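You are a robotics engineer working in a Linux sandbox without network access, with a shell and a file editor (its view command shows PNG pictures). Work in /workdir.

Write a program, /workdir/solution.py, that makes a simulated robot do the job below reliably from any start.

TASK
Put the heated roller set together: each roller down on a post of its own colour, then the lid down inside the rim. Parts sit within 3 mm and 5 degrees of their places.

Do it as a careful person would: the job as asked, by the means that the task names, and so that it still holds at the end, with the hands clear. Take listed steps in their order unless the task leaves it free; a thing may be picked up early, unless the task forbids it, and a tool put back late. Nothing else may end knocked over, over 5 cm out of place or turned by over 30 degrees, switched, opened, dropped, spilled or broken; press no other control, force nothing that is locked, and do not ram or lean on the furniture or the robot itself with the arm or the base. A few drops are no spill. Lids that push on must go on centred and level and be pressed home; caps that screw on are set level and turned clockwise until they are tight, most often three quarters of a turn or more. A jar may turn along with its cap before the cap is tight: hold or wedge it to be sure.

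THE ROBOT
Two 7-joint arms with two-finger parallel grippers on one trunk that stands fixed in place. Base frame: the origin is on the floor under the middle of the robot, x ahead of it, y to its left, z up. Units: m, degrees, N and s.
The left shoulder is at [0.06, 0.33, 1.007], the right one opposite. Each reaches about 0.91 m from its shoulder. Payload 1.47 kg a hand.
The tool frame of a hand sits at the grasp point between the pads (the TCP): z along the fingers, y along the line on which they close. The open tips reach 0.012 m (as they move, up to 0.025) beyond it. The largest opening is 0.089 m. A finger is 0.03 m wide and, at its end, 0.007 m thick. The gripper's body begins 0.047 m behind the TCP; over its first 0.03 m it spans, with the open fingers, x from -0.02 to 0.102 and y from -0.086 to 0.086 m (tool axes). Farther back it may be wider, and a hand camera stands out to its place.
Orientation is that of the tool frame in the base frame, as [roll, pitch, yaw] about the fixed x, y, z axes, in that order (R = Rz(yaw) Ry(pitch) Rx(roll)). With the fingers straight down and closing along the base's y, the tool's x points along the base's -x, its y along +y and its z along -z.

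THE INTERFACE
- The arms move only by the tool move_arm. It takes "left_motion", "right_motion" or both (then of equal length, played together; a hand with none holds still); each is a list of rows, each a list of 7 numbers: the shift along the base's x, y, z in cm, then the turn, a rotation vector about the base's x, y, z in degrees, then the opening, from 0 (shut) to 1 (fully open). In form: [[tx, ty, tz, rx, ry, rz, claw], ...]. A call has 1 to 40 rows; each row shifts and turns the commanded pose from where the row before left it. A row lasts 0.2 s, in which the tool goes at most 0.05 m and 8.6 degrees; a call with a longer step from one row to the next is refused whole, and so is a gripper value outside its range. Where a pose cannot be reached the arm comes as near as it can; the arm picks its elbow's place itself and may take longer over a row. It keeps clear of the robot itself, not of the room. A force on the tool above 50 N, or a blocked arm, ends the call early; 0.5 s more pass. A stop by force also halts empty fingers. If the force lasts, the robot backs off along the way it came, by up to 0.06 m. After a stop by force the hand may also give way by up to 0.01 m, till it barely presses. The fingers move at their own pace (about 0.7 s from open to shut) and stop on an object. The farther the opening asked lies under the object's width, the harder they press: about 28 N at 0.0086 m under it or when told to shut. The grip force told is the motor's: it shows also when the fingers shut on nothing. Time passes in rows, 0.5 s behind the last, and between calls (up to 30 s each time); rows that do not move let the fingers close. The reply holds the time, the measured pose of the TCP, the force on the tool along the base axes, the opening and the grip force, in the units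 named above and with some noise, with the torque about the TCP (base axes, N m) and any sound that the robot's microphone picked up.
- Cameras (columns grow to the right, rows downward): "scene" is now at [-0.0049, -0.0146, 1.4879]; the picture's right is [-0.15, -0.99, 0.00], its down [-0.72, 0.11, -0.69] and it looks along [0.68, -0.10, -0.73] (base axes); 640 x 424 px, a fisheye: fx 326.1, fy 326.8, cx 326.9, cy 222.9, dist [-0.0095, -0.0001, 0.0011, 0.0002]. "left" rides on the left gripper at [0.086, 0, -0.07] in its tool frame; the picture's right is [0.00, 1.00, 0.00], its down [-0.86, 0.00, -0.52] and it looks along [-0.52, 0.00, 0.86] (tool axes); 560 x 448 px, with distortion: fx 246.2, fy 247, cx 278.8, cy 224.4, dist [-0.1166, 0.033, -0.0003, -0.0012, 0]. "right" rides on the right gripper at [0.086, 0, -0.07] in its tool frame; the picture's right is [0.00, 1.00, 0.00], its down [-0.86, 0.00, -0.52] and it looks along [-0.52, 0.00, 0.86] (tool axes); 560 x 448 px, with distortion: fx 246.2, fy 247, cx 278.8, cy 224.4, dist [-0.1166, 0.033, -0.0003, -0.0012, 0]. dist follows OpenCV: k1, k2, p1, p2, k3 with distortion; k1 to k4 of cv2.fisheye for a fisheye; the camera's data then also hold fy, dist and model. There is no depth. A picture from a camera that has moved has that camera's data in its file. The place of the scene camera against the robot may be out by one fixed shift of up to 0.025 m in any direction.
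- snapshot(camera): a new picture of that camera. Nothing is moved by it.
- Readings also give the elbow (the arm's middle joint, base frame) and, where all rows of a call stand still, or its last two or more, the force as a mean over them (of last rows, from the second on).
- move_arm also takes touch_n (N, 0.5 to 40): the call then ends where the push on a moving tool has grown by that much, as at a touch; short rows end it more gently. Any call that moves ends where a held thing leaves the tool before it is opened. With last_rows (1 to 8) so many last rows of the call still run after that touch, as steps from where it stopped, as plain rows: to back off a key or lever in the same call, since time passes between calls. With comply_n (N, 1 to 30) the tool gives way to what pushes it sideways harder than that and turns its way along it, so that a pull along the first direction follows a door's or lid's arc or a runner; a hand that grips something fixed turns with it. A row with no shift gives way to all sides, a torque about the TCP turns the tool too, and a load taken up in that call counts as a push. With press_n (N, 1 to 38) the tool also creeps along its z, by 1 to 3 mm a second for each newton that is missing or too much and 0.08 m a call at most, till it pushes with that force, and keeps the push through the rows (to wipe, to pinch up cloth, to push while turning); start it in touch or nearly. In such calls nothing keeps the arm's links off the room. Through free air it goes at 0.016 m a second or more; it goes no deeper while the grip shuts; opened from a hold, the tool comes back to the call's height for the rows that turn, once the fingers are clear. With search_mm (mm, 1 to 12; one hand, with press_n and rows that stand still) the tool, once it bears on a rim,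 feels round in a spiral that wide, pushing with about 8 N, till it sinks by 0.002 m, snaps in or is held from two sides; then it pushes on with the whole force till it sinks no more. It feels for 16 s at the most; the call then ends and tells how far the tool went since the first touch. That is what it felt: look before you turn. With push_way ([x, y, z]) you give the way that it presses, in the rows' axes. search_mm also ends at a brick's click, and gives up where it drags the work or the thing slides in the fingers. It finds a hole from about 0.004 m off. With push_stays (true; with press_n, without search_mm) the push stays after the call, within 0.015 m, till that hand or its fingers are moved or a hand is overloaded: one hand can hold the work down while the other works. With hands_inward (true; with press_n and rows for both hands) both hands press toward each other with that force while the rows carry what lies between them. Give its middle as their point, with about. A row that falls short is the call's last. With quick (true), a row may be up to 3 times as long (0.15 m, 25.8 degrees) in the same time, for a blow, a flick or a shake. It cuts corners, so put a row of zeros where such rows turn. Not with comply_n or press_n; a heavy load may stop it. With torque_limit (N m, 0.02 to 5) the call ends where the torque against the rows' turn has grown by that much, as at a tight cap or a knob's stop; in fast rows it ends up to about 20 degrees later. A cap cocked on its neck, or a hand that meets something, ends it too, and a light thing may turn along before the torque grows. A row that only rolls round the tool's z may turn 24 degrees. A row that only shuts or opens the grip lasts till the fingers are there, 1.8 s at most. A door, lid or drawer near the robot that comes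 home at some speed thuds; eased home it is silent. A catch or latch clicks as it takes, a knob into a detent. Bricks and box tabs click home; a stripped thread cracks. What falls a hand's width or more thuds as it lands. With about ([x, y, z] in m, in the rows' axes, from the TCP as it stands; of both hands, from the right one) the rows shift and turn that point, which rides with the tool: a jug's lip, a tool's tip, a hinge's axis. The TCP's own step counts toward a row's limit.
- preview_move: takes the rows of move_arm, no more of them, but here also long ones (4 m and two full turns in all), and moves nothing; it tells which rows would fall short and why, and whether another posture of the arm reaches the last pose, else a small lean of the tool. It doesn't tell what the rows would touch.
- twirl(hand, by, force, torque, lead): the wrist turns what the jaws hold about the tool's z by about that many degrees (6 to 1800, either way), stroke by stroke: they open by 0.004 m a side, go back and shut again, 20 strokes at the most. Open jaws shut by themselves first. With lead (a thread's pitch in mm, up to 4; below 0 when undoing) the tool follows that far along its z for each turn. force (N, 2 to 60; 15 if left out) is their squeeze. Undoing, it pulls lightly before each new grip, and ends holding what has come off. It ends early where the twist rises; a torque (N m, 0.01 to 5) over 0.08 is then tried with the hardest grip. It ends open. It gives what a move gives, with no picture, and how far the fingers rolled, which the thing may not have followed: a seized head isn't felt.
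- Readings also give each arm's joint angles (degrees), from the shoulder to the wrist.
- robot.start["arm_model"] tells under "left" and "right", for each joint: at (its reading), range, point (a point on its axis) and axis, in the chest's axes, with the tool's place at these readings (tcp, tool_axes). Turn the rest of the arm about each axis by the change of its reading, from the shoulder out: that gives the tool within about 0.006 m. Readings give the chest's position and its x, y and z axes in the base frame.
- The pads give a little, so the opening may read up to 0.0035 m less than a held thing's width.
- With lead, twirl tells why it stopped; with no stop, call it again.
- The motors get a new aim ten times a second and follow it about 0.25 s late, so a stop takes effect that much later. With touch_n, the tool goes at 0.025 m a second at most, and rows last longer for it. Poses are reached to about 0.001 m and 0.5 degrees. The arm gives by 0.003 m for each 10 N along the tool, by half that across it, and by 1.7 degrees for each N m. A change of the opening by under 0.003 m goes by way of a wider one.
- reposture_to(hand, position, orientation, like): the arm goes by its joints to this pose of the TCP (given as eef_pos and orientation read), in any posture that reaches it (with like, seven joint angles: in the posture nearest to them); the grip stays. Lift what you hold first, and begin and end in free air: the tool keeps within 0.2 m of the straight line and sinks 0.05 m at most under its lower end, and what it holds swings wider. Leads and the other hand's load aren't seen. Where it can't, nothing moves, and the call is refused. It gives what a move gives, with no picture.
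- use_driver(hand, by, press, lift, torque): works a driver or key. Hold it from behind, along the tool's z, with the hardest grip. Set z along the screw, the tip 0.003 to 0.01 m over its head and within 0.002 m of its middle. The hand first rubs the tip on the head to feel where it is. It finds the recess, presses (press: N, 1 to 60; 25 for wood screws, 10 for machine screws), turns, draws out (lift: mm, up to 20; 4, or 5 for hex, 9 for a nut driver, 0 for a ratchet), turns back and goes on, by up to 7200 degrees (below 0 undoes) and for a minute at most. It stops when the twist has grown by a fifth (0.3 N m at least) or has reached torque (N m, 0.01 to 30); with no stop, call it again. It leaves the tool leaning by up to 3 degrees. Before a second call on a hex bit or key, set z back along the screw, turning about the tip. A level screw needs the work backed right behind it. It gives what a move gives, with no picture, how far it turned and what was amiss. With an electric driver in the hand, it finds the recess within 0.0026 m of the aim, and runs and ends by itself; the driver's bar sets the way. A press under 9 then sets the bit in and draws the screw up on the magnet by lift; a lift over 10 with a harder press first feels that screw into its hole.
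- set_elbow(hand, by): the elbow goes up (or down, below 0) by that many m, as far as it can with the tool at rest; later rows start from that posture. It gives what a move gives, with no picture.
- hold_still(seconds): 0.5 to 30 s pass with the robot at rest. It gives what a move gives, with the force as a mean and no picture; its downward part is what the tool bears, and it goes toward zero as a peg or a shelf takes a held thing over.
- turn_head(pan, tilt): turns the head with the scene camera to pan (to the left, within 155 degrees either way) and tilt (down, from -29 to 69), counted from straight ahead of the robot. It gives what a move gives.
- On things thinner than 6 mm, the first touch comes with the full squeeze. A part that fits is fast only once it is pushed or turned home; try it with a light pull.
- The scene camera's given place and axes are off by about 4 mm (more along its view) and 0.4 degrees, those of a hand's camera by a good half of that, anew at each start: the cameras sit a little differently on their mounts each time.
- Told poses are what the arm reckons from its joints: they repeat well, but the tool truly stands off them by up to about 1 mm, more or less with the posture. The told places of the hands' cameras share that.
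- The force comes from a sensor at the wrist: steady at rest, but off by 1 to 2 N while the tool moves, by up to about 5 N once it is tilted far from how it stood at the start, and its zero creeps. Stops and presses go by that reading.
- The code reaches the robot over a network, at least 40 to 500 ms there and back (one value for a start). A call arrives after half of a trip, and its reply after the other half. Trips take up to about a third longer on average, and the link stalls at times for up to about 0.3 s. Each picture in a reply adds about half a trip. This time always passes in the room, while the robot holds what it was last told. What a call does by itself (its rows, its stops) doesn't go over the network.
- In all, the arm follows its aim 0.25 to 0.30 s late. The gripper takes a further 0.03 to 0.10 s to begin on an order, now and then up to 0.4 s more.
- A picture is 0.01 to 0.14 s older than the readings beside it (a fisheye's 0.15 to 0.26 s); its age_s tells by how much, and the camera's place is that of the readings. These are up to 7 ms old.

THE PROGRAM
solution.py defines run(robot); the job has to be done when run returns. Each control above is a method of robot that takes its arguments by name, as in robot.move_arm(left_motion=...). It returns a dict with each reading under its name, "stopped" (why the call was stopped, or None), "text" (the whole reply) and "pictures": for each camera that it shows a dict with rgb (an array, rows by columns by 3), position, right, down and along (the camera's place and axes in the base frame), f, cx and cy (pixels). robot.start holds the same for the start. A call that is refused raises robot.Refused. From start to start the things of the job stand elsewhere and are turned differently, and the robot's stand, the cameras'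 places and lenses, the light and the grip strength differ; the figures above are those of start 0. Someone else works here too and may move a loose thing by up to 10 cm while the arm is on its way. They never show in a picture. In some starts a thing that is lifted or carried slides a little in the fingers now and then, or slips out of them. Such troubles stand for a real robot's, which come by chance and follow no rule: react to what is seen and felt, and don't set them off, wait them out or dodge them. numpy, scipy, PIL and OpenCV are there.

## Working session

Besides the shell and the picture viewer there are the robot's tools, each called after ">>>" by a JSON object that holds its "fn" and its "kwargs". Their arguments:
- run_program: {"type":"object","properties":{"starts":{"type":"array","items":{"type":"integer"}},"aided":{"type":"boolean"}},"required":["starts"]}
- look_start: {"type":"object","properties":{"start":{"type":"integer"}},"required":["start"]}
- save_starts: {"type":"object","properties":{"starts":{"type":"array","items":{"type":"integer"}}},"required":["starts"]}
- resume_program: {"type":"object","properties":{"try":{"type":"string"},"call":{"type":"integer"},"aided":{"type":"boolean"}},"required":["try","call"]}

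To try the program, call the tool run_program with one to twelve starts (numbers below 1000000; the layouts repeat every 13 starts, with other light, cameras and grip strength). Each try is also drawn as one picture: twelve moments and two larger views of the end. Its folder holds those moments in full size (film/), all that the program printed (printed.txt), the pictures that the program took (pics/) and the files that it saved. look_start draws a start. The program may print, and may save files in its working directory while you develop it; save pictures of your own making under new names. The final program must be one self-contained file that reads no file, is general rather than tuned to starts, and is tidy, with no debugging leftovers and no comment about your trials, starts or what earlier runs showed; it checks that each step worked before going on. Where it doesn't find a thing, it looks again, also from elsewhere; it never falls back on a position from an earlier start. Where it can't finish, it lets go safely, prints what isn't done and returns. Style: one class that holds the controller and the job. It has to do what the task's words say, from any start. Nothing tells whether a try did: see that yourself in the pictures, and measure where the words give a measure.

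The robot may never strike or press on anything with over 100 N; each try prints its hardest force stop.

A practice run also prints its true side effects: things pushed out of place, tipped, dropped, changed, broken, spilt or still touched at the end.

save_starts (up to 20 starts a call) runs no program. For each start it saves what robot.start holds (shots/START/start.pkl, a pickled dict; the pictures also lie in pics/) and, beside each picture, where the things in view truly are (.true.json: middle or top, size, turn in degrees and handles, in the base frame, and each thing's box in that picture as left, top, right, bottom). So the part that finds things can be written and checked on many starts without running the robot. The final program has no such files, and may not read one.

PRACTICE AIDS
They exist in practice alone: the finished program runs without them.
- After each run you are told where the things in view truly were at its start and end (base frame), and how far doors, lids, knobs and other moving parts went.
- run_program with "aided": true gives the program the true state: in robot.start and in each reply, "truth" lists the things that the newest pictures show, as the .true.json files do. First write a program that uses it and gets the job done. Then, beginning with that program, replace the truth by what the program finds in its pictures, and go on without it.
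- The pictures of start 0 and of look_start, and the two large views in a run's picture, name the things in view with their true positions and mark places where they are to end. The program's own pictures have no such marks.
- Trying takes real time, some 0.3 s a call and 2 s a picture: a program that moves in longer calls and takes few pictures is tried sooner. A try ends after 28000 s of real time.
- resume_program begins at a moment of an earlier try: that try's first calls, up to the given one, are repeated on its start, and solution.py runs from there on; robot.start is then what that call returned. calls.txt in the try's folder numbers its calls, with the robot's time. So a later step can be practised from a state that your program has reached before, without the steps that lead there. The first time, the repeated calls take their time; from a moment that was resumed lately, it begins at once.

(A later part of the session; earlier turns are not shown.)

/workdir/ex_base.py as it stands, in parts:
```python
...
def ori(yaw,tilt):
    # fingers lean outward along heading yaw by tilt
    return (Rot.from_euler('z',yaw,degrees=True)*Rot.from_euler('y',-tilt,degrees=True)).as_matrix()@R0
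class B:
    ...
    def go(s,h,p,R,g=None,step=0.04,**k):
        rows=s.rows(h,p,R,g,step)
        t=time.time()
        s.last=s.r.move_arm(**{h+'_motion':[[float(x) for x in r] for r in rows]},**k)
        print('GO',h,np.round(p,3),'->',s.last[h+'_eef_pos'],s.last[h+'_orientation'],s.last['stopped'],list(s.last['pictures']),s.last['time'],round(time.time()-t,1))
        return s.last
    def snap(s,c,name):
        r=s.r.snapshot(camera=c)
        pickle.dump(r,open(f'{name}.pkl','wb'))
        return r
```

>>> {"fn": "run_program", "kwargs": {"starts": [1], "aided": true}}

```text
start 1: the program ran to its end; ended at 18 s after 20 calls; force stops 0; side effects: none; picture: runs/003_start1/film.png
truly, at the start (base frame, m): roller heater middle [0.706, -0.196, 0.785], turned -83.0 degrees; large roller middle [0.645, 0.059, 0.771], turned -129.0 degrees; large roller middle [0.566, -0.124, 0.771], turned -90.0 degrees; medium roller middle [0.547, 0.006, 0.771], turned -1.0 degrees; medium roller middle [0.771, 0.073, 0.771], turned -15.0 degrees; medium roller middle [0.643, -0.007, 0.771], turned 143.0 degrees; medium roller middle [0.62, 0.141, 0.771], turned -53.0 degrees; small roller middle [0.525, 0.083, 0.771], turned -151.0 degrees; small roller middle [0.538, -0.321, 0.771], turned -95.0 degrees; heater lid middle [0.652, -0.488, 0.789], turned 171.0 degrees
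truly, at the end (base frame, m): roller heater middle [0.706, -0.196, 0.785], turned -83.0 degrees; large roller middle [0.645, 0.059, 0.771], turned -129.0 degrees; large roller middle [0.566, -0.124, 0.771], turned -90.0 degrees; medium roller middle [0.547, 0.006, 0.771], turned -1.0 degrees; medium roller middle [0.771, 0.073, 0.771], turned -15.0 degrees; medium roller middle [0.643, -0.007, 0.771], turned 143.0 degrees; medium roller middle [0.62, 0.141, 0.771], turned -53.0 degrees; small roller middle [0.525, 0.083, 0.771], turned -151.0 degrees; small roller middle [0.538, -0.321, 0.771], turned -95.0 degrees; heater lid middle [0.652, -0.488, 0.789], turned 171.0 degrees; leaflet middle [1.001, -0.294, 0.873], turned -98.0 degrees
0.803]}, {'name': 'small roller', 'centre': [0.538, -0.321, 0.771], 'size': [0.025, 0.025, 0.063], 'yaw': -95.0, 'tilt': 0, 'foot_top_z': [0.74, 0.803]}, {'name': 'heater lid', 'centre': [0.652, -0.488, 0.789], 'size': [0.23, 0.118, 0.098], 'yaw': 171.0, 'tilt': 0, 'foot_top_z': [0.74, 0.838]}]
GO right [ 0.62 -0.2   0.98] -> [0.6201, -0.1991, 0.98] [-180.0, -0.1, -180.0] None [] 2.3 1.2
time: 2.3
left_eef_pos: [0.45, 0.1105, 1.0485]
left_orientation: [-179.9, 0.1, 180.0]
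left_force: [-0.1, 0.1, 0.0]
left_wrist_torque: [-0.01, -0.02, 0.0]
left_width: 0.0889
left_grasp_force: 0.0
left_joint angles: [27.3, -6.3, 2.0, 110.5, 0.2, 75.7, -150.8]
left_elbow: [0.0772, 0.3191, 1.304]
right_eef_pos: [0.6201, -0.1991, 0.98]
right_orientation: [-180.0, -0.1, -180.0]
right_force: [0.6, 0.4, -0.2]
right_wrist_torque: [-0.06, 0.09, 0.01]
right_width: 0.0889
right_grasp_force: 0.0
right_joint angles: [145.6, -35.6, -114.8, 87.0, -32.6, 78.5, -146.7]
right_elbow: [0.243, -0.3971, 1.2321]
right joints allow a turn about the tool's z of: [330.0, -40.0]
chest position: [-0.0, 0.0002, 1.007]
chest axes: [[1.0, 0.0002, 0.0], [-0.0002, 1.0, 0.0], [0.0, 0.0, 1.0]]
head pan, tilt: [0.4, 61.5]
dict_keys(['stopped', 'text', 'time', 'left_eef_pos', 'left_orientation', 'left_force', 'left_wrist_torque', 'left_width', 'left_grasp_force', 'left_joint angles', 'left_elbow', 'right_eef_pos', 'right_orientation', 'right_force', 'right_wrist_torque', 'right_width', 'right_grasp_force', 'right_joint angles', 'right_elbow', "right joints allow a turn about the tool's z of", 'chest position', 'chest axes', 'head pan, tilt', 'truth', 'pictures'])
taken
GO right [ 0.66 -0.2   0.9 ] -> [0.6601, -0.2007, 0.8999] [-180.0, 0.0, -180.0] None [] 3.9 0.7
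GO right [ 0.7  -0.2   0.88] -> [0.6994, -0.2001, 0.8809] [-180.0, -0.1, -180.0] None [] 5.2 0.7
GO right [ 0.72 -0.2   0.9 ] -> [0.7101, -0.2004, 0.8899] [179.9, -9.8, -179.9] None [] 6.7 0.6
GO right [ 0.72 -0.2   0.93] -> [0.7198, -0.1995, 0.93] [180.0, 40.0, 179.7] None [] 9.1 1.2
GO right [ 0.84 -0.2   0.93] -> [0.8398, -0.1998, 0.9296] [-179.9, 44.6, -179.8] None [] 10.8 0.5
GO right [ 0.6  -0.48  0.95] -> [0.5999, -0.4801, 0.9497] [179.9, 0.5, 179.8] None [] 13.6 0.9
GO right [ 0.65 -0.48  0.9 ] -> [0.6501, -0.4804, 0.8993] [179.9, -0.3, -179.8] None [] 14.9 0.6
GO left [0.55 0.1  0.9 ] -> [0.5505, 0.0999, 0.9011] [-179.9, 0.0, 180.0] None [] 16.7 0.9
GO left [0.62  0.141 0.84 ] -> [0.6197, 0.1402, 0.8391] [-179.9, 0.0, 179.9] None [] 18.2 0.7
```

```bash
cd /workdir; ls runs/003_start1 runs/003_start1/pics; cat runs/003_start1/printed.txt | head -3 | cut -c1-600; python3 -c "
import pickle,cv2,numpy as np
ims=[list(pickle.load(open(f'runs/003_start1/a{i}.pkl','rb'))['pictures'].values())[0]['rgb'] for i in range(10)]
for k,idx in enumerate([(0,1,2,3),(4,5,6,7),(8,9,8,9)]):
    I=[cv2.resize(ims[i],None,fx=1.7,fy=1.7,interpolation=cv2.INTER_CUBIC) for i in idx]
    m=np.vstack([np.hstack(I[:2]),np.hstack(I[2:])]) if k<2 else np.hstack(I[:2])
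    cv2.imwrite(f'm{k}.png',m[...,::-1])
"
```

```text
runs/003_start1:
a0.pkl
a1.pkl
a2.pkl
a3.pkl
a4.pkl
a5.pkl
a6.pkl
a7.pkl
a8.pkl
a9.pkl
calls.txt
film
film.png
pics
printed.txt
solution.py

runs/003_start1/pics:
000_left.json
000_left.png
000_right.json
000_right.png
000_scene.json
000_scene.png
002_right.json
002_right.png
004_right.json
004_right.png
007_right.json
007_right.png
009_right.json
009_right.png
011_right.json
011_right.png
014_right.json
014_right.png
016_right.json
016_right.png
018_right.json
018_right.png
021_left.json
021_left.png
023_left.json
023_left.png
['Refused', 'start']
[{'name': 'roller heater', 'centre': [0.706, -0.196, 0.785], 'size': [0.25, 0.143, 0.09], 'yaw': -83.0, 'tilt': 0, 'foot_top_z': [0.74, 0.83]}, {'name': 'large roller', 'centre': [0.645, 0.059, 0.771], 'size': [0.038, 0.038, 0.063], 'yaw': -129.0, 'tilt': 0, 'foot_top_z': [0.74, 0.803]}, {'name': 'large roller', 'centre': [0.566, -0.124, 0.771], 'size': [0.038, 0.038, 0.063], 'yaw': -90.0, 'tilt': 0, 'foot_top_z': [0.74, 0.803]}, {'name': 'medium roller', 'centre': [0.547, 0.006, 0.771], 'size': [0.031, 0.031, 0.063], 'yaw': -1.0, 'tilt': 0, 'foot_top_z': [0.74, 0.803]}, {'name': 'medium rolle
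GO right [ 0.62 -0.2   0.98] -> [0.6201, -0.1991, 0.98] [-180.0, -0.1, -180.0] None [] 2.3 1.2
```

View /workdir/m0.png

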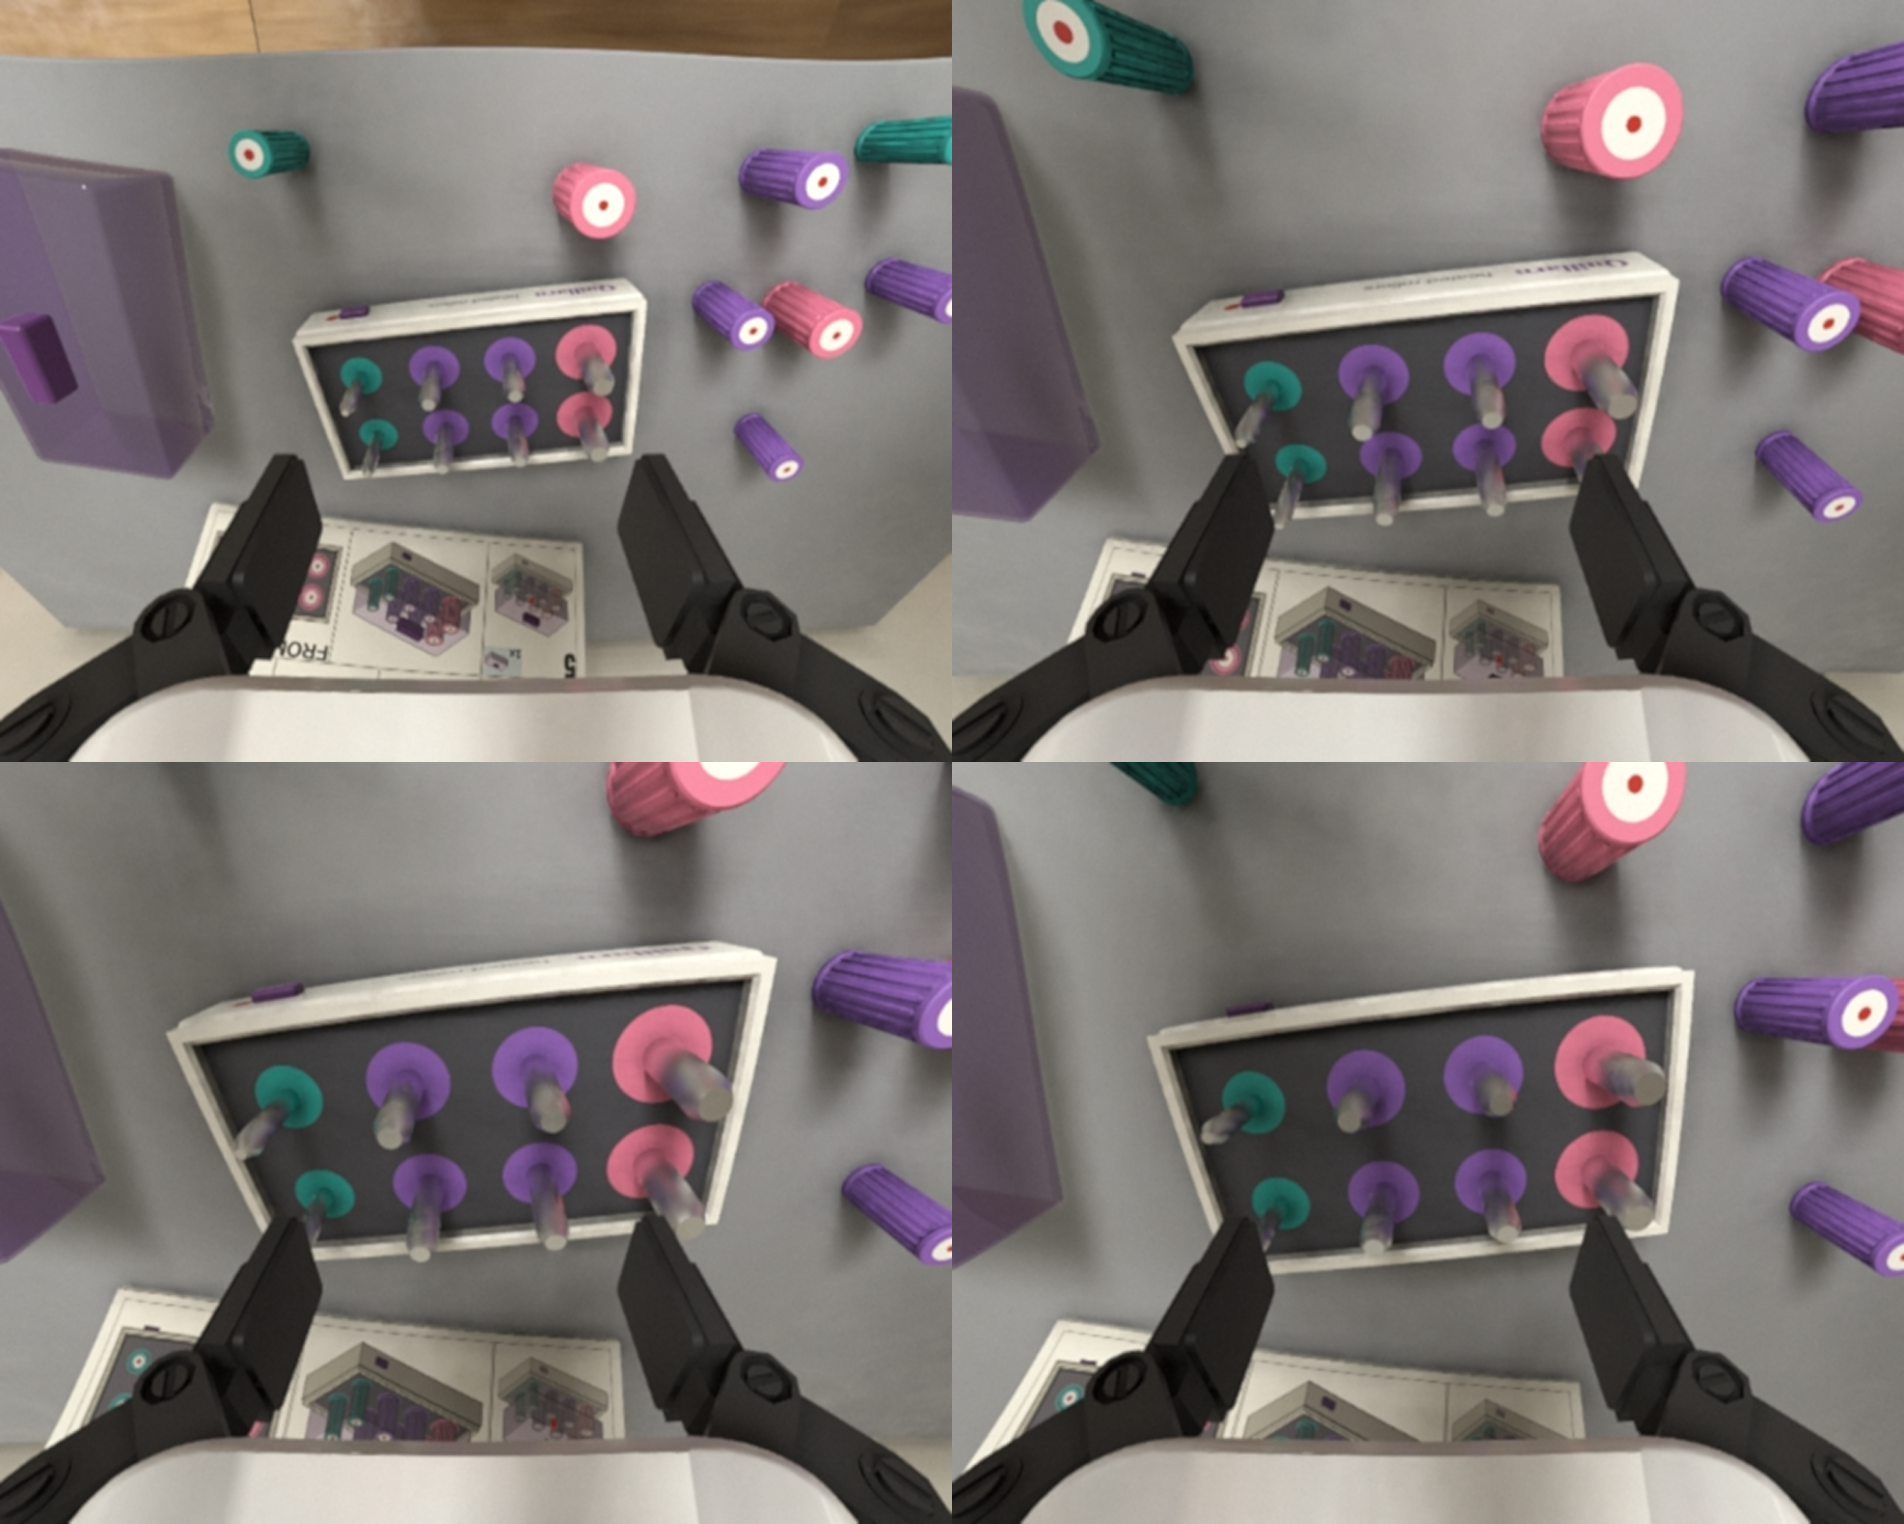

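View /workdir/m1.png

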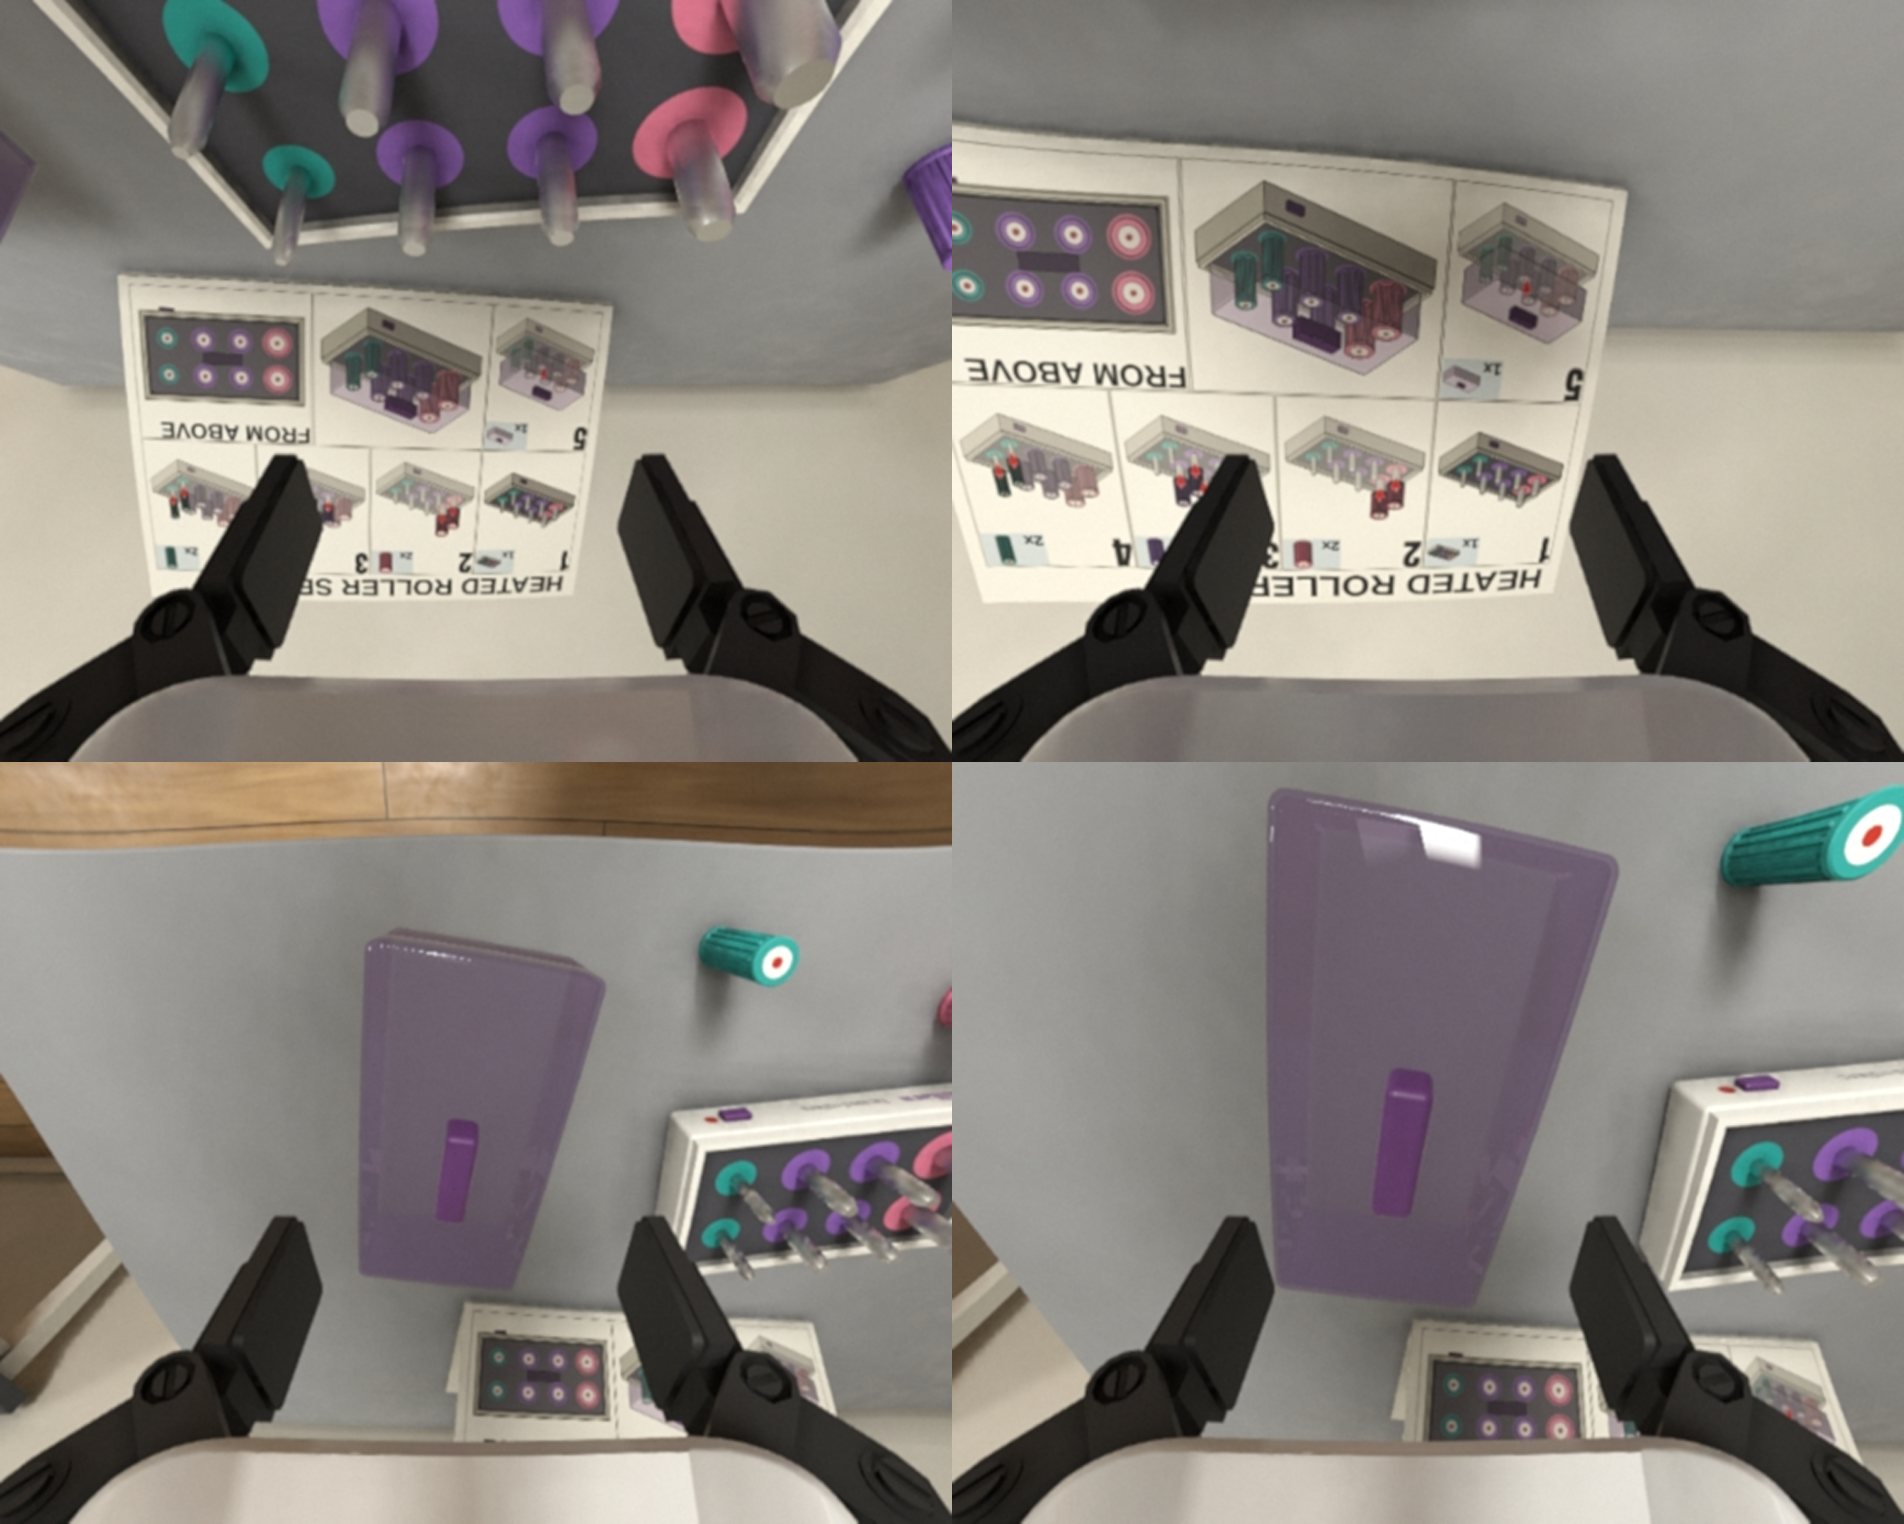

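View /workdir/m2.png

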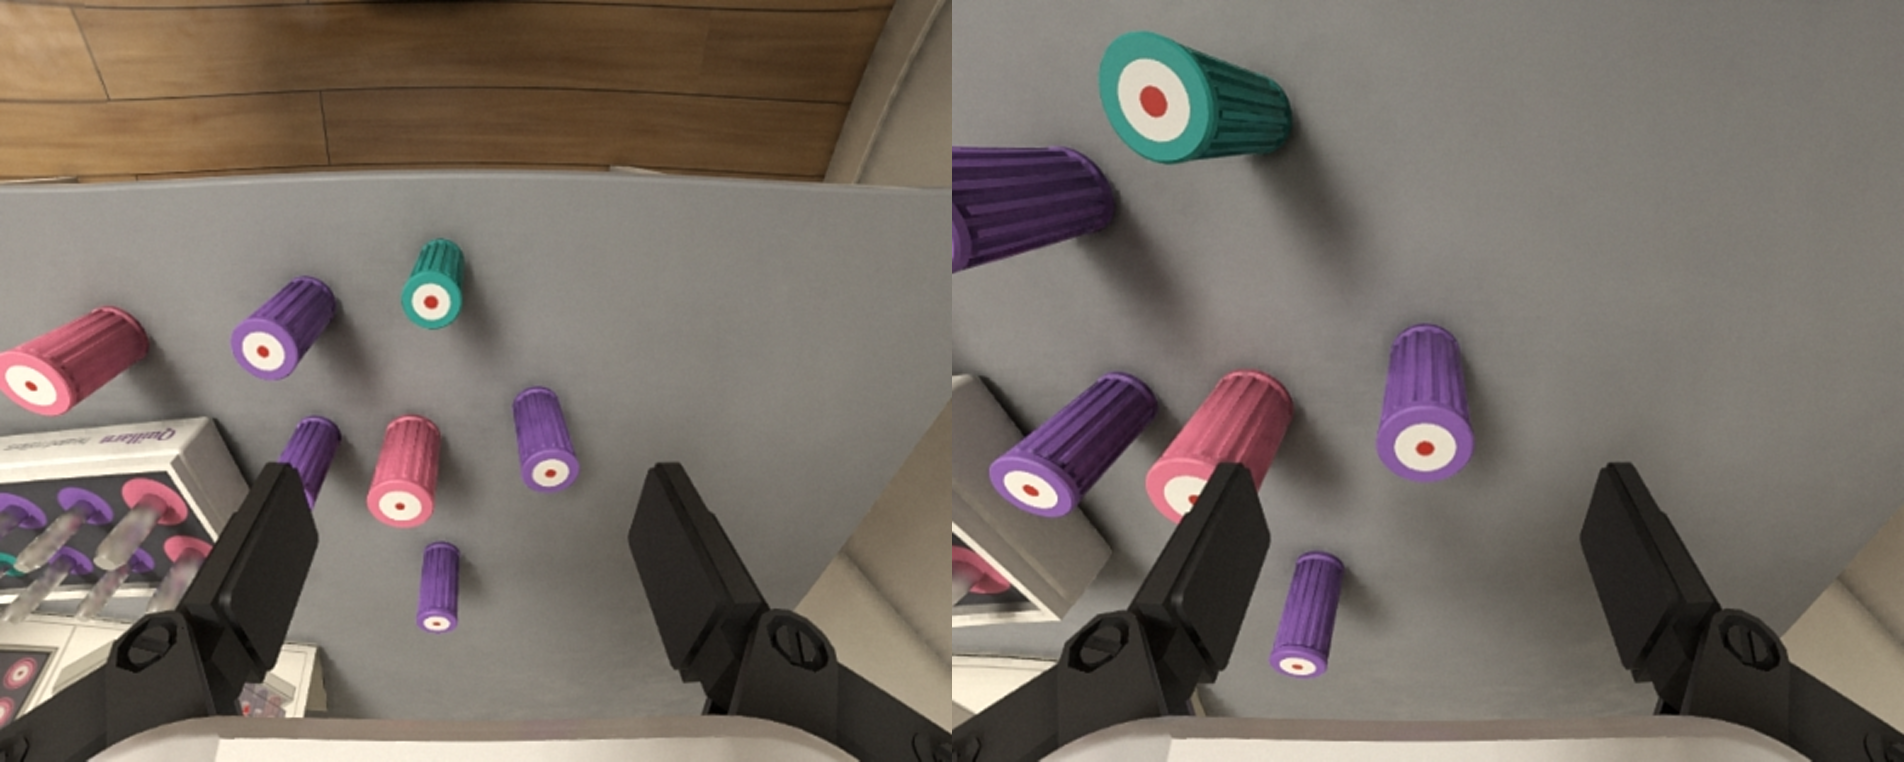

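View /workdir/runs/003_start1/film.png

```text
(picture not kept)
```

```bash
cd /workdir; cat > cam.py <<'E'
import numpy as np,cv2,pickle
class Cam:
    def __init__(s,p):
        s.rgb=p['rgb']; s.c=np.array(p['position'],float)
        M=np.array([p['right'],p['down'],p['along']],float)
        u,_,vt=np.linalg.svd(M); s.M=u@vt
        s.K=np.array([[p['f'],0,p['cx']],[0,p.get('fy',p['f']),p['cy']],[0,0,1.]])
        s.d=np.array(p.get('dist',[0]*5),float); s.fish=p.get('model')=='fisheye'
    def proj(s,P):
        P=np.asarray(P,float); Q=(P.reshape(-1,3)-s.c)@s.M.T
        x=Q[:,0]/Q[:,2]; y=Q[:,1]/Q[:,2]; r2=x*x+y*y
        if s.fish:
            r=np.sqrt(r2)+1e-12; t=np.arctan(r); k=s.d; td=t*(1+k[0]*t**2+k[1]*t**4+k[2]*t**6+k[3]*t**8)
            xd,yd=x*td/r,y*td/r
        else:
            k1,k2,p1,p2,k3=s.d; a=1+k1*r2+k2*r2**2+k3*r2**3
            xd=x*a+2*p1*x*y+p2*(r2+2*x*x); yd=y*a+p1*(r2+2*y*y)+2*p2*x*y
        uv=np.stack([s.K[0,0]*xd+s.K[0,2],s.K[1,1]*yd+s.K[1,2]],1)
        uv[Q[:,2]<=0]=-1e4
        return uv.reshape(P.shape[:-1]+(2,))
    def ray(s,uv):
        uv=np.asarray(uv,float).reshape(-1,1,2)
        n=cv2.fisheye.undistortPoints(uv,s.K,s.d) if s.fish else cv2.undistortPointsIter(uv,s.K,s.d,None,None,(3,50,1e-9))
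        v=np.c_[n[:,0],np.ones(len(n))]@s.M
        return v/np.linalg.norm(v,axis=1,keepdims=True)
    def onz(s,uv,z):
        v=s.ray(uv); return s.c+v*((z-s.c[2])/v[:,2])[:,None]
    def ortho(s,c,yaw,z,w,h,res):
        a=np.radians(yaw); e1=np.array([np.cos(a),np.sin(a),0]); e2=np.array([-np.sin(a),np.cos(a),0])
        u=(np.arange(int(w/res)+1)*res-w/2); v=(np.arange(int(h/res)+1)*res-h/2)
        P=np.array([c[0],c[1],z])+u[None,:,None]*e1-v[:,None,None]*e2
        uv=s.proj(P).astype(np.float32)
        return cv2.remap(s.rgb,uv[...,0],uv[...,1],cv2.INTER_CUBIC)
def load(f): return Cam(list(pickle.load(open(f,'rb'))['pictures'].values())[0])
def tri(cams,uvs):
    A=np.zeros((3,3));b=np.zeros(3)
    for c,uv in zip(cams,uvs):
        v=c.ray(uv)[0]; Q=np.eye(3)-np.outer(v,v); A+=Q; b+=Q@c.c
    P=np.linalg.solve(A,b)
    return P,[np.round(c.proj(P)-uv,1) for c,uv in zip(cams,uvs)]
E
python3 -c "
from cam import *
C=[load(f'runs/003_start1/a{i}.pkl') for i in range(10)]
rows=[]
for z in (0.775,0.78,0.785):
    rows.append(np.hstack([C[i].ortho([0.706,-0.196],-83,z,0.28,0.18,0.0005) for i in (0,3,7)]))
cv2.imwrite('m.png',np.vstack(rows)[...,::-1])
H=np.array([0.706,-0.196,0]);a=np.radians(-83);R=np.array([[np.cos(a),np.sin(a),0],[-np.sin(a),np.cos(a),0],[0,0,1]])
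def f(idx,pts):
    P,r=tri([C[i] for i in idx],[(np.array(p)%[952,762]+.5)/1.7-.5 for p in pts]); print(np.round(R@(P-H),4),r)
f([0,1,2,3],[(296,341),(1175,338),(168,1033),(1148,1038)])
f([0,1,2,3],[(646,297),(1678,279),(776,959),(1693,971)])
f([0,1,2,3,4],[(429,404),(1361,431),(389,1137),(1349,1119),(362,121)])
f([0,1,2,3,4],[(515,394),(1493,419),(552,1120),(1499,1102),(576,98)])
f([0,1,2,3,4],[(603,385),(1622,405),(713,1105),(1649,1088),(805,82)])
"

```

```text
[ 0.1228 -0.0625  0.7904] [array([-0.1, -0. ]), array([-0.1, -0. ]), array([-0.3,  0.3]), array([ 0.5, -0.2])]
[-0.1206 -0.0613  0.7858] [array([0.6, 1.2]), array([-0.2, -0.9]), array([-0.2, -1.2]), array([-0.5,  0.2])]
[ 0.0303 -0.0255  0.8314] [array([0.3, 0.2]), array([0.5, 0.8]), array([-0.5,  0.4]), array([-0.7, -0. ]), array([-0.4, -2.7])]
[-0.0241 -0.0254  0.8314] [array([0.2, 1. ]), array([-1.1,  0.5]), array([0.5, 0.1]), array([ 0.4, -0.3]), array([ 0.5, -3.5])]
[-0.0798 -0.0235  0.8291] [array([-0.,  1.]), array([-0.3,  0.5]), array([ 1.9, -0.4]), array([-0.1, -0. ]), array([-0.5, -3.6])]
```

View /workdir/m.png

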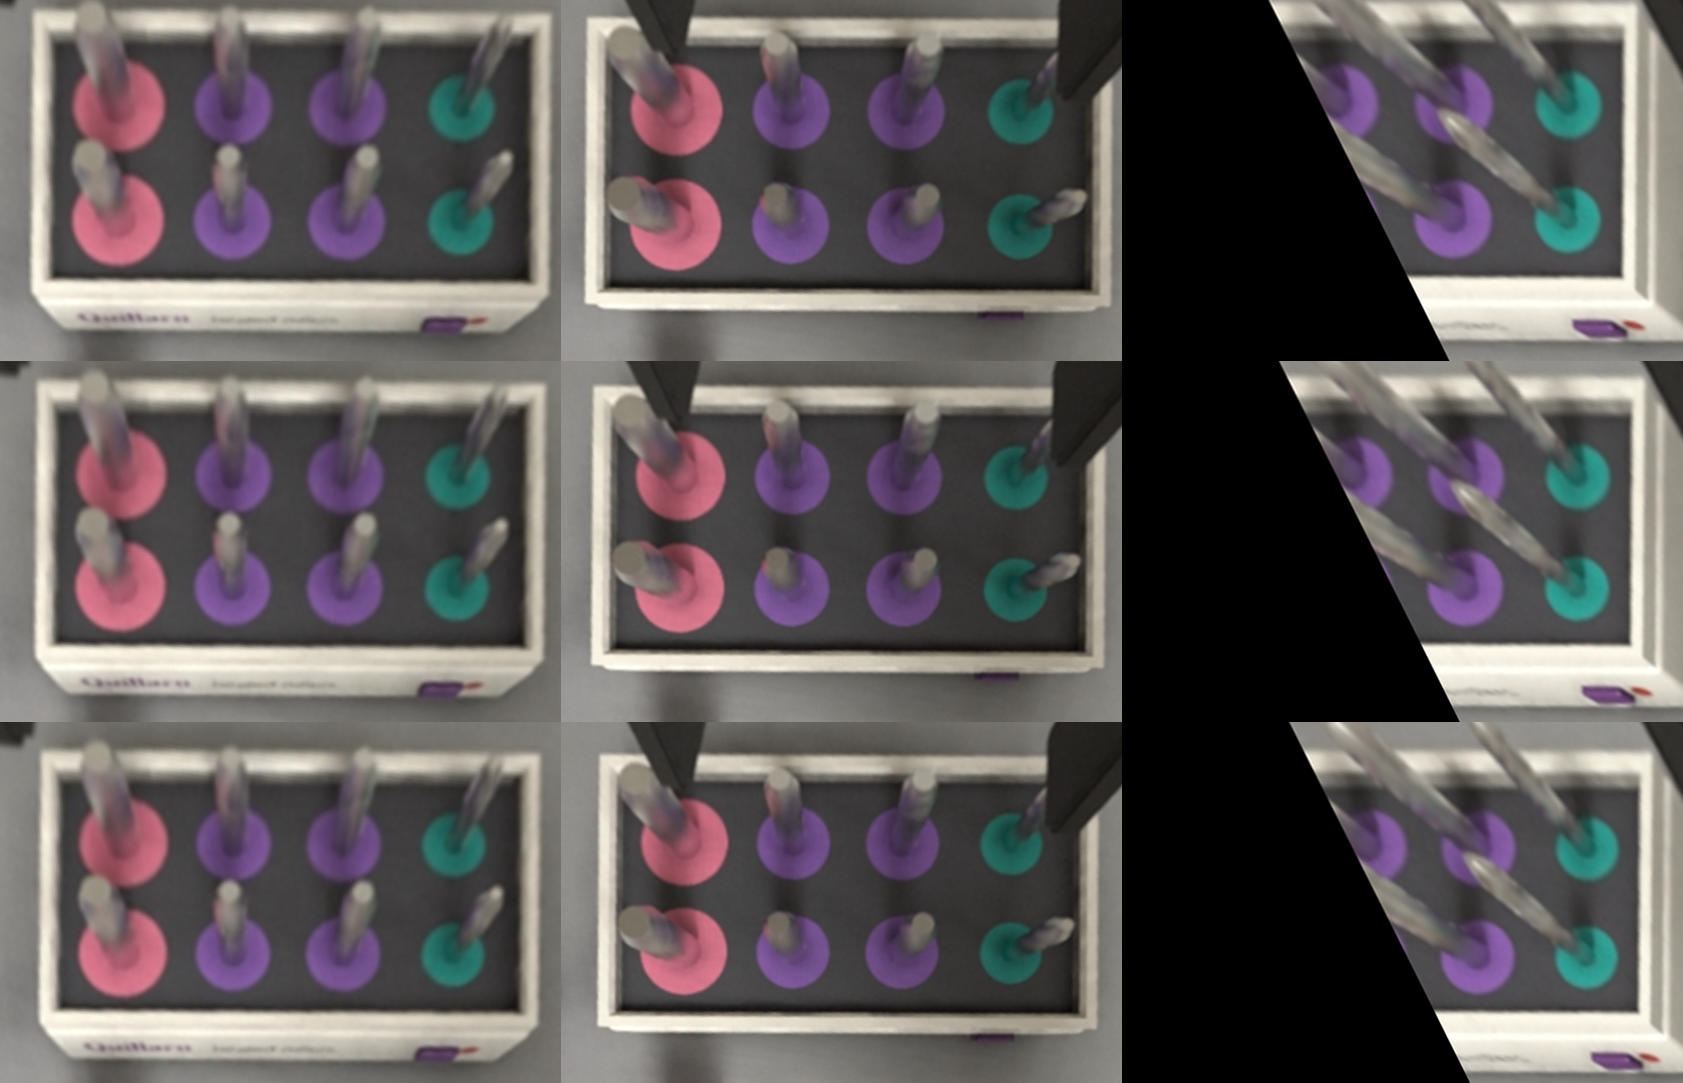

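```bash
cd /workdir; cat >> ex_base.py <<'E'
def fl(psi,th):
    p,t=np.radians([psi,th])
    z=np.array([np.sin(t)*np.cos(p),np.sin(t)*np.sin(p),-np.cos(t)]); x=np.array([np.cos(t)*np.cos(p),np.cos(t)*np.sin(p),np.sin(t)])
    return np.c_[x,np.cross(z,x),z]
def J(b,h): print('   J',b.last[h+'_joint angles'],b.last[h+'_elbow'],b.last.get(h+" joints allow a turn about the tool's z of"),b.last[h+'_width'],b.last[h+'_grasp_force'],b.last[h+'_force'])
E
cat ex_base.py > solution.py; cat >> solution.py <<'E'
def run(robot):
    b=B(robot)
    J(b,'left');J(b,'right')
    b.go('left',[0.5,0.3,1.03],ori(0,0));J(b,'left')
    r=robot.preview_move(right_motion=[[0,0,0,0,0,-90,1],[0,0,0,0,0,-90,1]]); print({k:v for k,v in r.items()})
    r=robot.preview_move(left_motion=[[0,0,0,0,0,-90,1],[0,0,0,0,0,-90,1]]); print(r['text'])
    r=robot.preview_move(left_motion=[[0,0,0,0,0,90,1],[0,0,0,0,0,90,1]]); print(r['text'])
    r=robot.preview_move(left_motion=[[40,0,0,0,0,0,1]]); print(r['text'])
    b.go('right',[0.5,-0.1,1.0],ori(-90,0));J(b,'right')
    b.go('left',[0.5,0.12,1.0],ori(-90,50));J(b,'left')
    b.go('right',[0.5,-0.06,0.93],ori(-90,0));J(b,'right')
    for i,g in enumerate((1,0.6,0.35,0.0)):
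        b.go('right',[0.5,-0.06,0.93],ori(-90,0),g); robot.hold_still(seconds=1); b.snap('left',f'g{i}'); J(b,'right')
    b.go('right',[0.5,-0.06,0.93],fl(0,0),0.5);J(b,'right'); b.snap('left','g4')
    b.go('right',[0.5,-0.06,0.98],fl(0,0),0.5);J(b,'right'); b.snap('left','g5')
    b.go('left',[0.5,0.35,1.0],fl(0,20));J(b,'left')
    b.go('right',[0.68,-0.2,0.98],fl(0,25),1);J(b,'right'); b.snap('right','h0')
    b.go('right',[0.70,-0.2,0.90],fl(0,30),1);J(b,'right'); b.snap('right','h1')
    b.go('right',[0.65,-0.48,0.93],fl(-10,25),1);J(b,'right'); b.snap('right','h2')
    b.go('right',[0.65,-0.48,0.90],fl(-9,0),1);J(b,'right'); b.snap('right','h3')
    b.go('left',[0.65,0.1,0.98],fl(-20,30));J(b,'left'); b.snap('left','h4')
    b.go('left',[0.771,0.073,0.85],fl(-20,30),0.65);J(b,'left'); b.snap('left','h5')
    b.go('left',[0.771,0.073,0.797],fl(-20,30),0.65);J(b,'left'); b.snap('left','h6')
    b.go('left',[0.771,0.073,0.797],fl(-20,30),0.0);J(b,'left'); b.snap('left','h7')
    b.go('left',[0.771,0.073,0.88],fl(-20,30),0.0);J(b,'left'); b.snap('left','h8')
    b.go('left',[0.62,0.0,1.02],fl(-60,110),0.0);J(b,'left'); b.snap('left','h9')
    b.go('right',[0.6,-0.2,1.0],ori(110,55),1);J(b,'right'); b.snap('right','h10')
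E
```

```text
(no output)
```

>>> {"fn": "run_program", "kwargs": {"starts": [1]}}

```text
start 1: the program ran to its end; ended at 50 s after 47 calls; force stops 0; side effects: none; picture: runs/004_start1/film.png
truly, at the start (base frame, m): roller heater middle [0.706, -0.196, 0.785], turned -83.0 degrees; large roller middle [0.645, 0.059, 0.771], turned -129.0 degrees; large roller middle [0.566, -0.124, 0.771], turned -90.0 degrees; medium roller middle [0.547, 0.006, 0.771], turned -1.0 degrees; medium roller middle [0.771, 0.073, 0.771], turned -15.0 degrees; medium roller middle [0.643, -0.007, 0.771], turned 143.0 degrees; medium roller middle [0.62, 0.141, 0.771], turned -53.0 degrees; small roller middle [0.525, 0.083, 0.771], turned -151.0 degrees; small roller middle [0.538, -0.321, 0.771], turned -95.0 degrees; heater lid middle [0.652, -0.488, 0.789], turned 171.0 degrees
truly, at the end (base frame, m): roller heater middle [0.706, -0.196, 0.785], turned -83.0 degrees; large roller middle [0.645, 0.059, 0.771], turned -129.0 degrees; large roller middle [0.566, -0.124, 0.771], turned -90.0 degrees; medium roller middle [0.547, 0.006, 0.771], turned -1.0 degrees; medium roller middle [0.771, 0.073, 0.771], turned -15.0 degrees; medium roller middle [0.643, -0.007, 0.771], turned 143.0 degrees; medium roller middle [0.62, 0.141, 0.771], turned -53.0 degrees; small roller middle [0.525, 0.083, 0.771], turned -151.0 degrees; small roller middle [0.538, -0.321, 0.771], turned -95.0 degrees; heater lid middle [0.652, -0.488, 0.789], turned 171.0 degrees; leaflet middle [1.001, -0.294, 0.873], turned -98.0 degrees
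22.6] None [] 27.8 0.4
   J [124.9, -115.6, -48.8, 125.7, -81.6, 101.4, -175.6] [0.2519, 0.5359, 0.912] [0.0, -360.0] 0.0889 0.0 [-0.4, 0.3, -0.3]
GO right [ 0.68 -0.2   0.98] -> [0.6803, -0.1999, 0.9801] [-179.8, -24.8, -0.1] None [] 29.7 0.9
   J [61.6, 24.6, -55.1, 103.7, 23.5, 38.8, -2.0] [0.1689, -0.2188, 1.2609] [200.0, -190.0] 0.0889 0.0 [0.0, 0.3, 0.6]
GO right [ 0.7 -0.2  0.9] -> [0.6994, -0.2006, 0.8993] [179.8, -30.3, 0.1] None [] 31.3 0.5
   J [54.8, 32.1, -45.3, 108.5, 35.1, 21.3, -9.9] [0.198, -0.1989, 1.2361] [200.0, -230.0] 0.0889 0.1 [0.1, 0.2, -0.3]
GO right [ 0.65 -0.48  0.93] -> [0.6502, -0.479, 0.9302] [-179.9, -25.0, -10.0] None [] 33.8 0.8
   J [33.9, 22.1, -51.8, 113.3, 36.3, 31.6, -29.7] [0.1991, -0.2859, 1.266] [220.0, -160.0] 0.0889 0.1 [0.4, 0.5, -0.4]
GO right [ 0.65 -0.48  0.9 ] -> [0.65, -0.4808, 0.9] [179.9, 0.3, -9.1] None [] 35.5 0.7
   J [20.0, 39.6, -47.3, 85.2, 30.0, 68.8, -22.6] [0.274, -0.2929, 1.2099] [210.0, -170.0] 0.0889 0.0 [0.3, 0.5, 0.1]
GO left [0.65 0.1  0.98] -> [0.4997, 0.1733, 1.0104] [-169.8, 34.9, 122.4] None [] 36.6 0.4
   J [125.9, -115.6, -48.1, 125.4, -82.0, 102.3, -175.2] [0.2551, 0.534, 0.912] [0.0, -360.0] 0.0889 0.2 [-0.2, 0.4, 0.0]
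GO left [0.771 0.073 0.85 ] -> [0.4998, 0.1726, 1.0104] [-169.8, 34.8, 122.4] None [] 37.8 0.4
   J [126.0, -115.5, -48.2, 125.3, -82.0, 102.3, -175.2] [0.256, 0.533, 0.9121] [0.0, -360.0] 0.0581 0.0 [-0.2, 0.0, -0.1]
GO left [0.771 0.073 0.797] -> [0.5001, 0.1714, 1.0105] [-170.1, 34.4, 122.2] None [] 38.8 0.5
   J [126.2, -115.0, -48.3, 125.2, -82.1, 102.4, -175.0] [0.2572, 0.5328, 0.915] [0.0, -360.0] 0.0581 0.1 [0.2, 0.4, -0.2]
GO left [0.771 0.073 0.797] -> [0.5004, 0.1697, 1.0104] [-170.6, 34.7, 121.6] None [] 40.4 0.6
   J [126.9, -115.7, -47.7, 125.3, -82.8, 103.0, -175.4] [0.2591, 0.5302, 0.9119] [0.0, -360.0] 0.0 18.9 [-0.2, 0.1, -0.2]
GO left [0.771 0.073 0.88 ] -> [0.5005, 0.169, 1.0103] [-170.9, 34.3, 121.4] None [] 41.5 0.4
   J [127.1, -115.2, -47.8, 125.1, -82.8, 103.1, -175.2] [0.26, 0.53, 0.914] [0.0, -360.0] 0.0 18.6 [-0.2, 0.4, -0.1]
GO left [0.62 0.   1.02] -> [0.6183, 0.0052, 1.0189] [-11.0, -69.4, 128.6] None [] 46.9 1.9
   J [134.1, -116.1, -75.4, 116.8, 63.9, -3.4, -176.6] [0.2839, 0.4881, 0.89] [0.0, -360.0] 0.0 18.9 [-0.4, 0.2, -0.4]
GO right [ 0.6 -0.2  1. ] -> [0.5991, -0.1993, 1.0007] [179.5, 54.8, -70.4] None [] 50.0 1.0
   J [19.1, 36.4, -37.6, 78.7, 63.8, 109.0, 50.9] [0.2669, -0.2929, 1.218] [120.0, -230.0] 0.0889 0.1 [0.3, 0.2, 0.2]
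```

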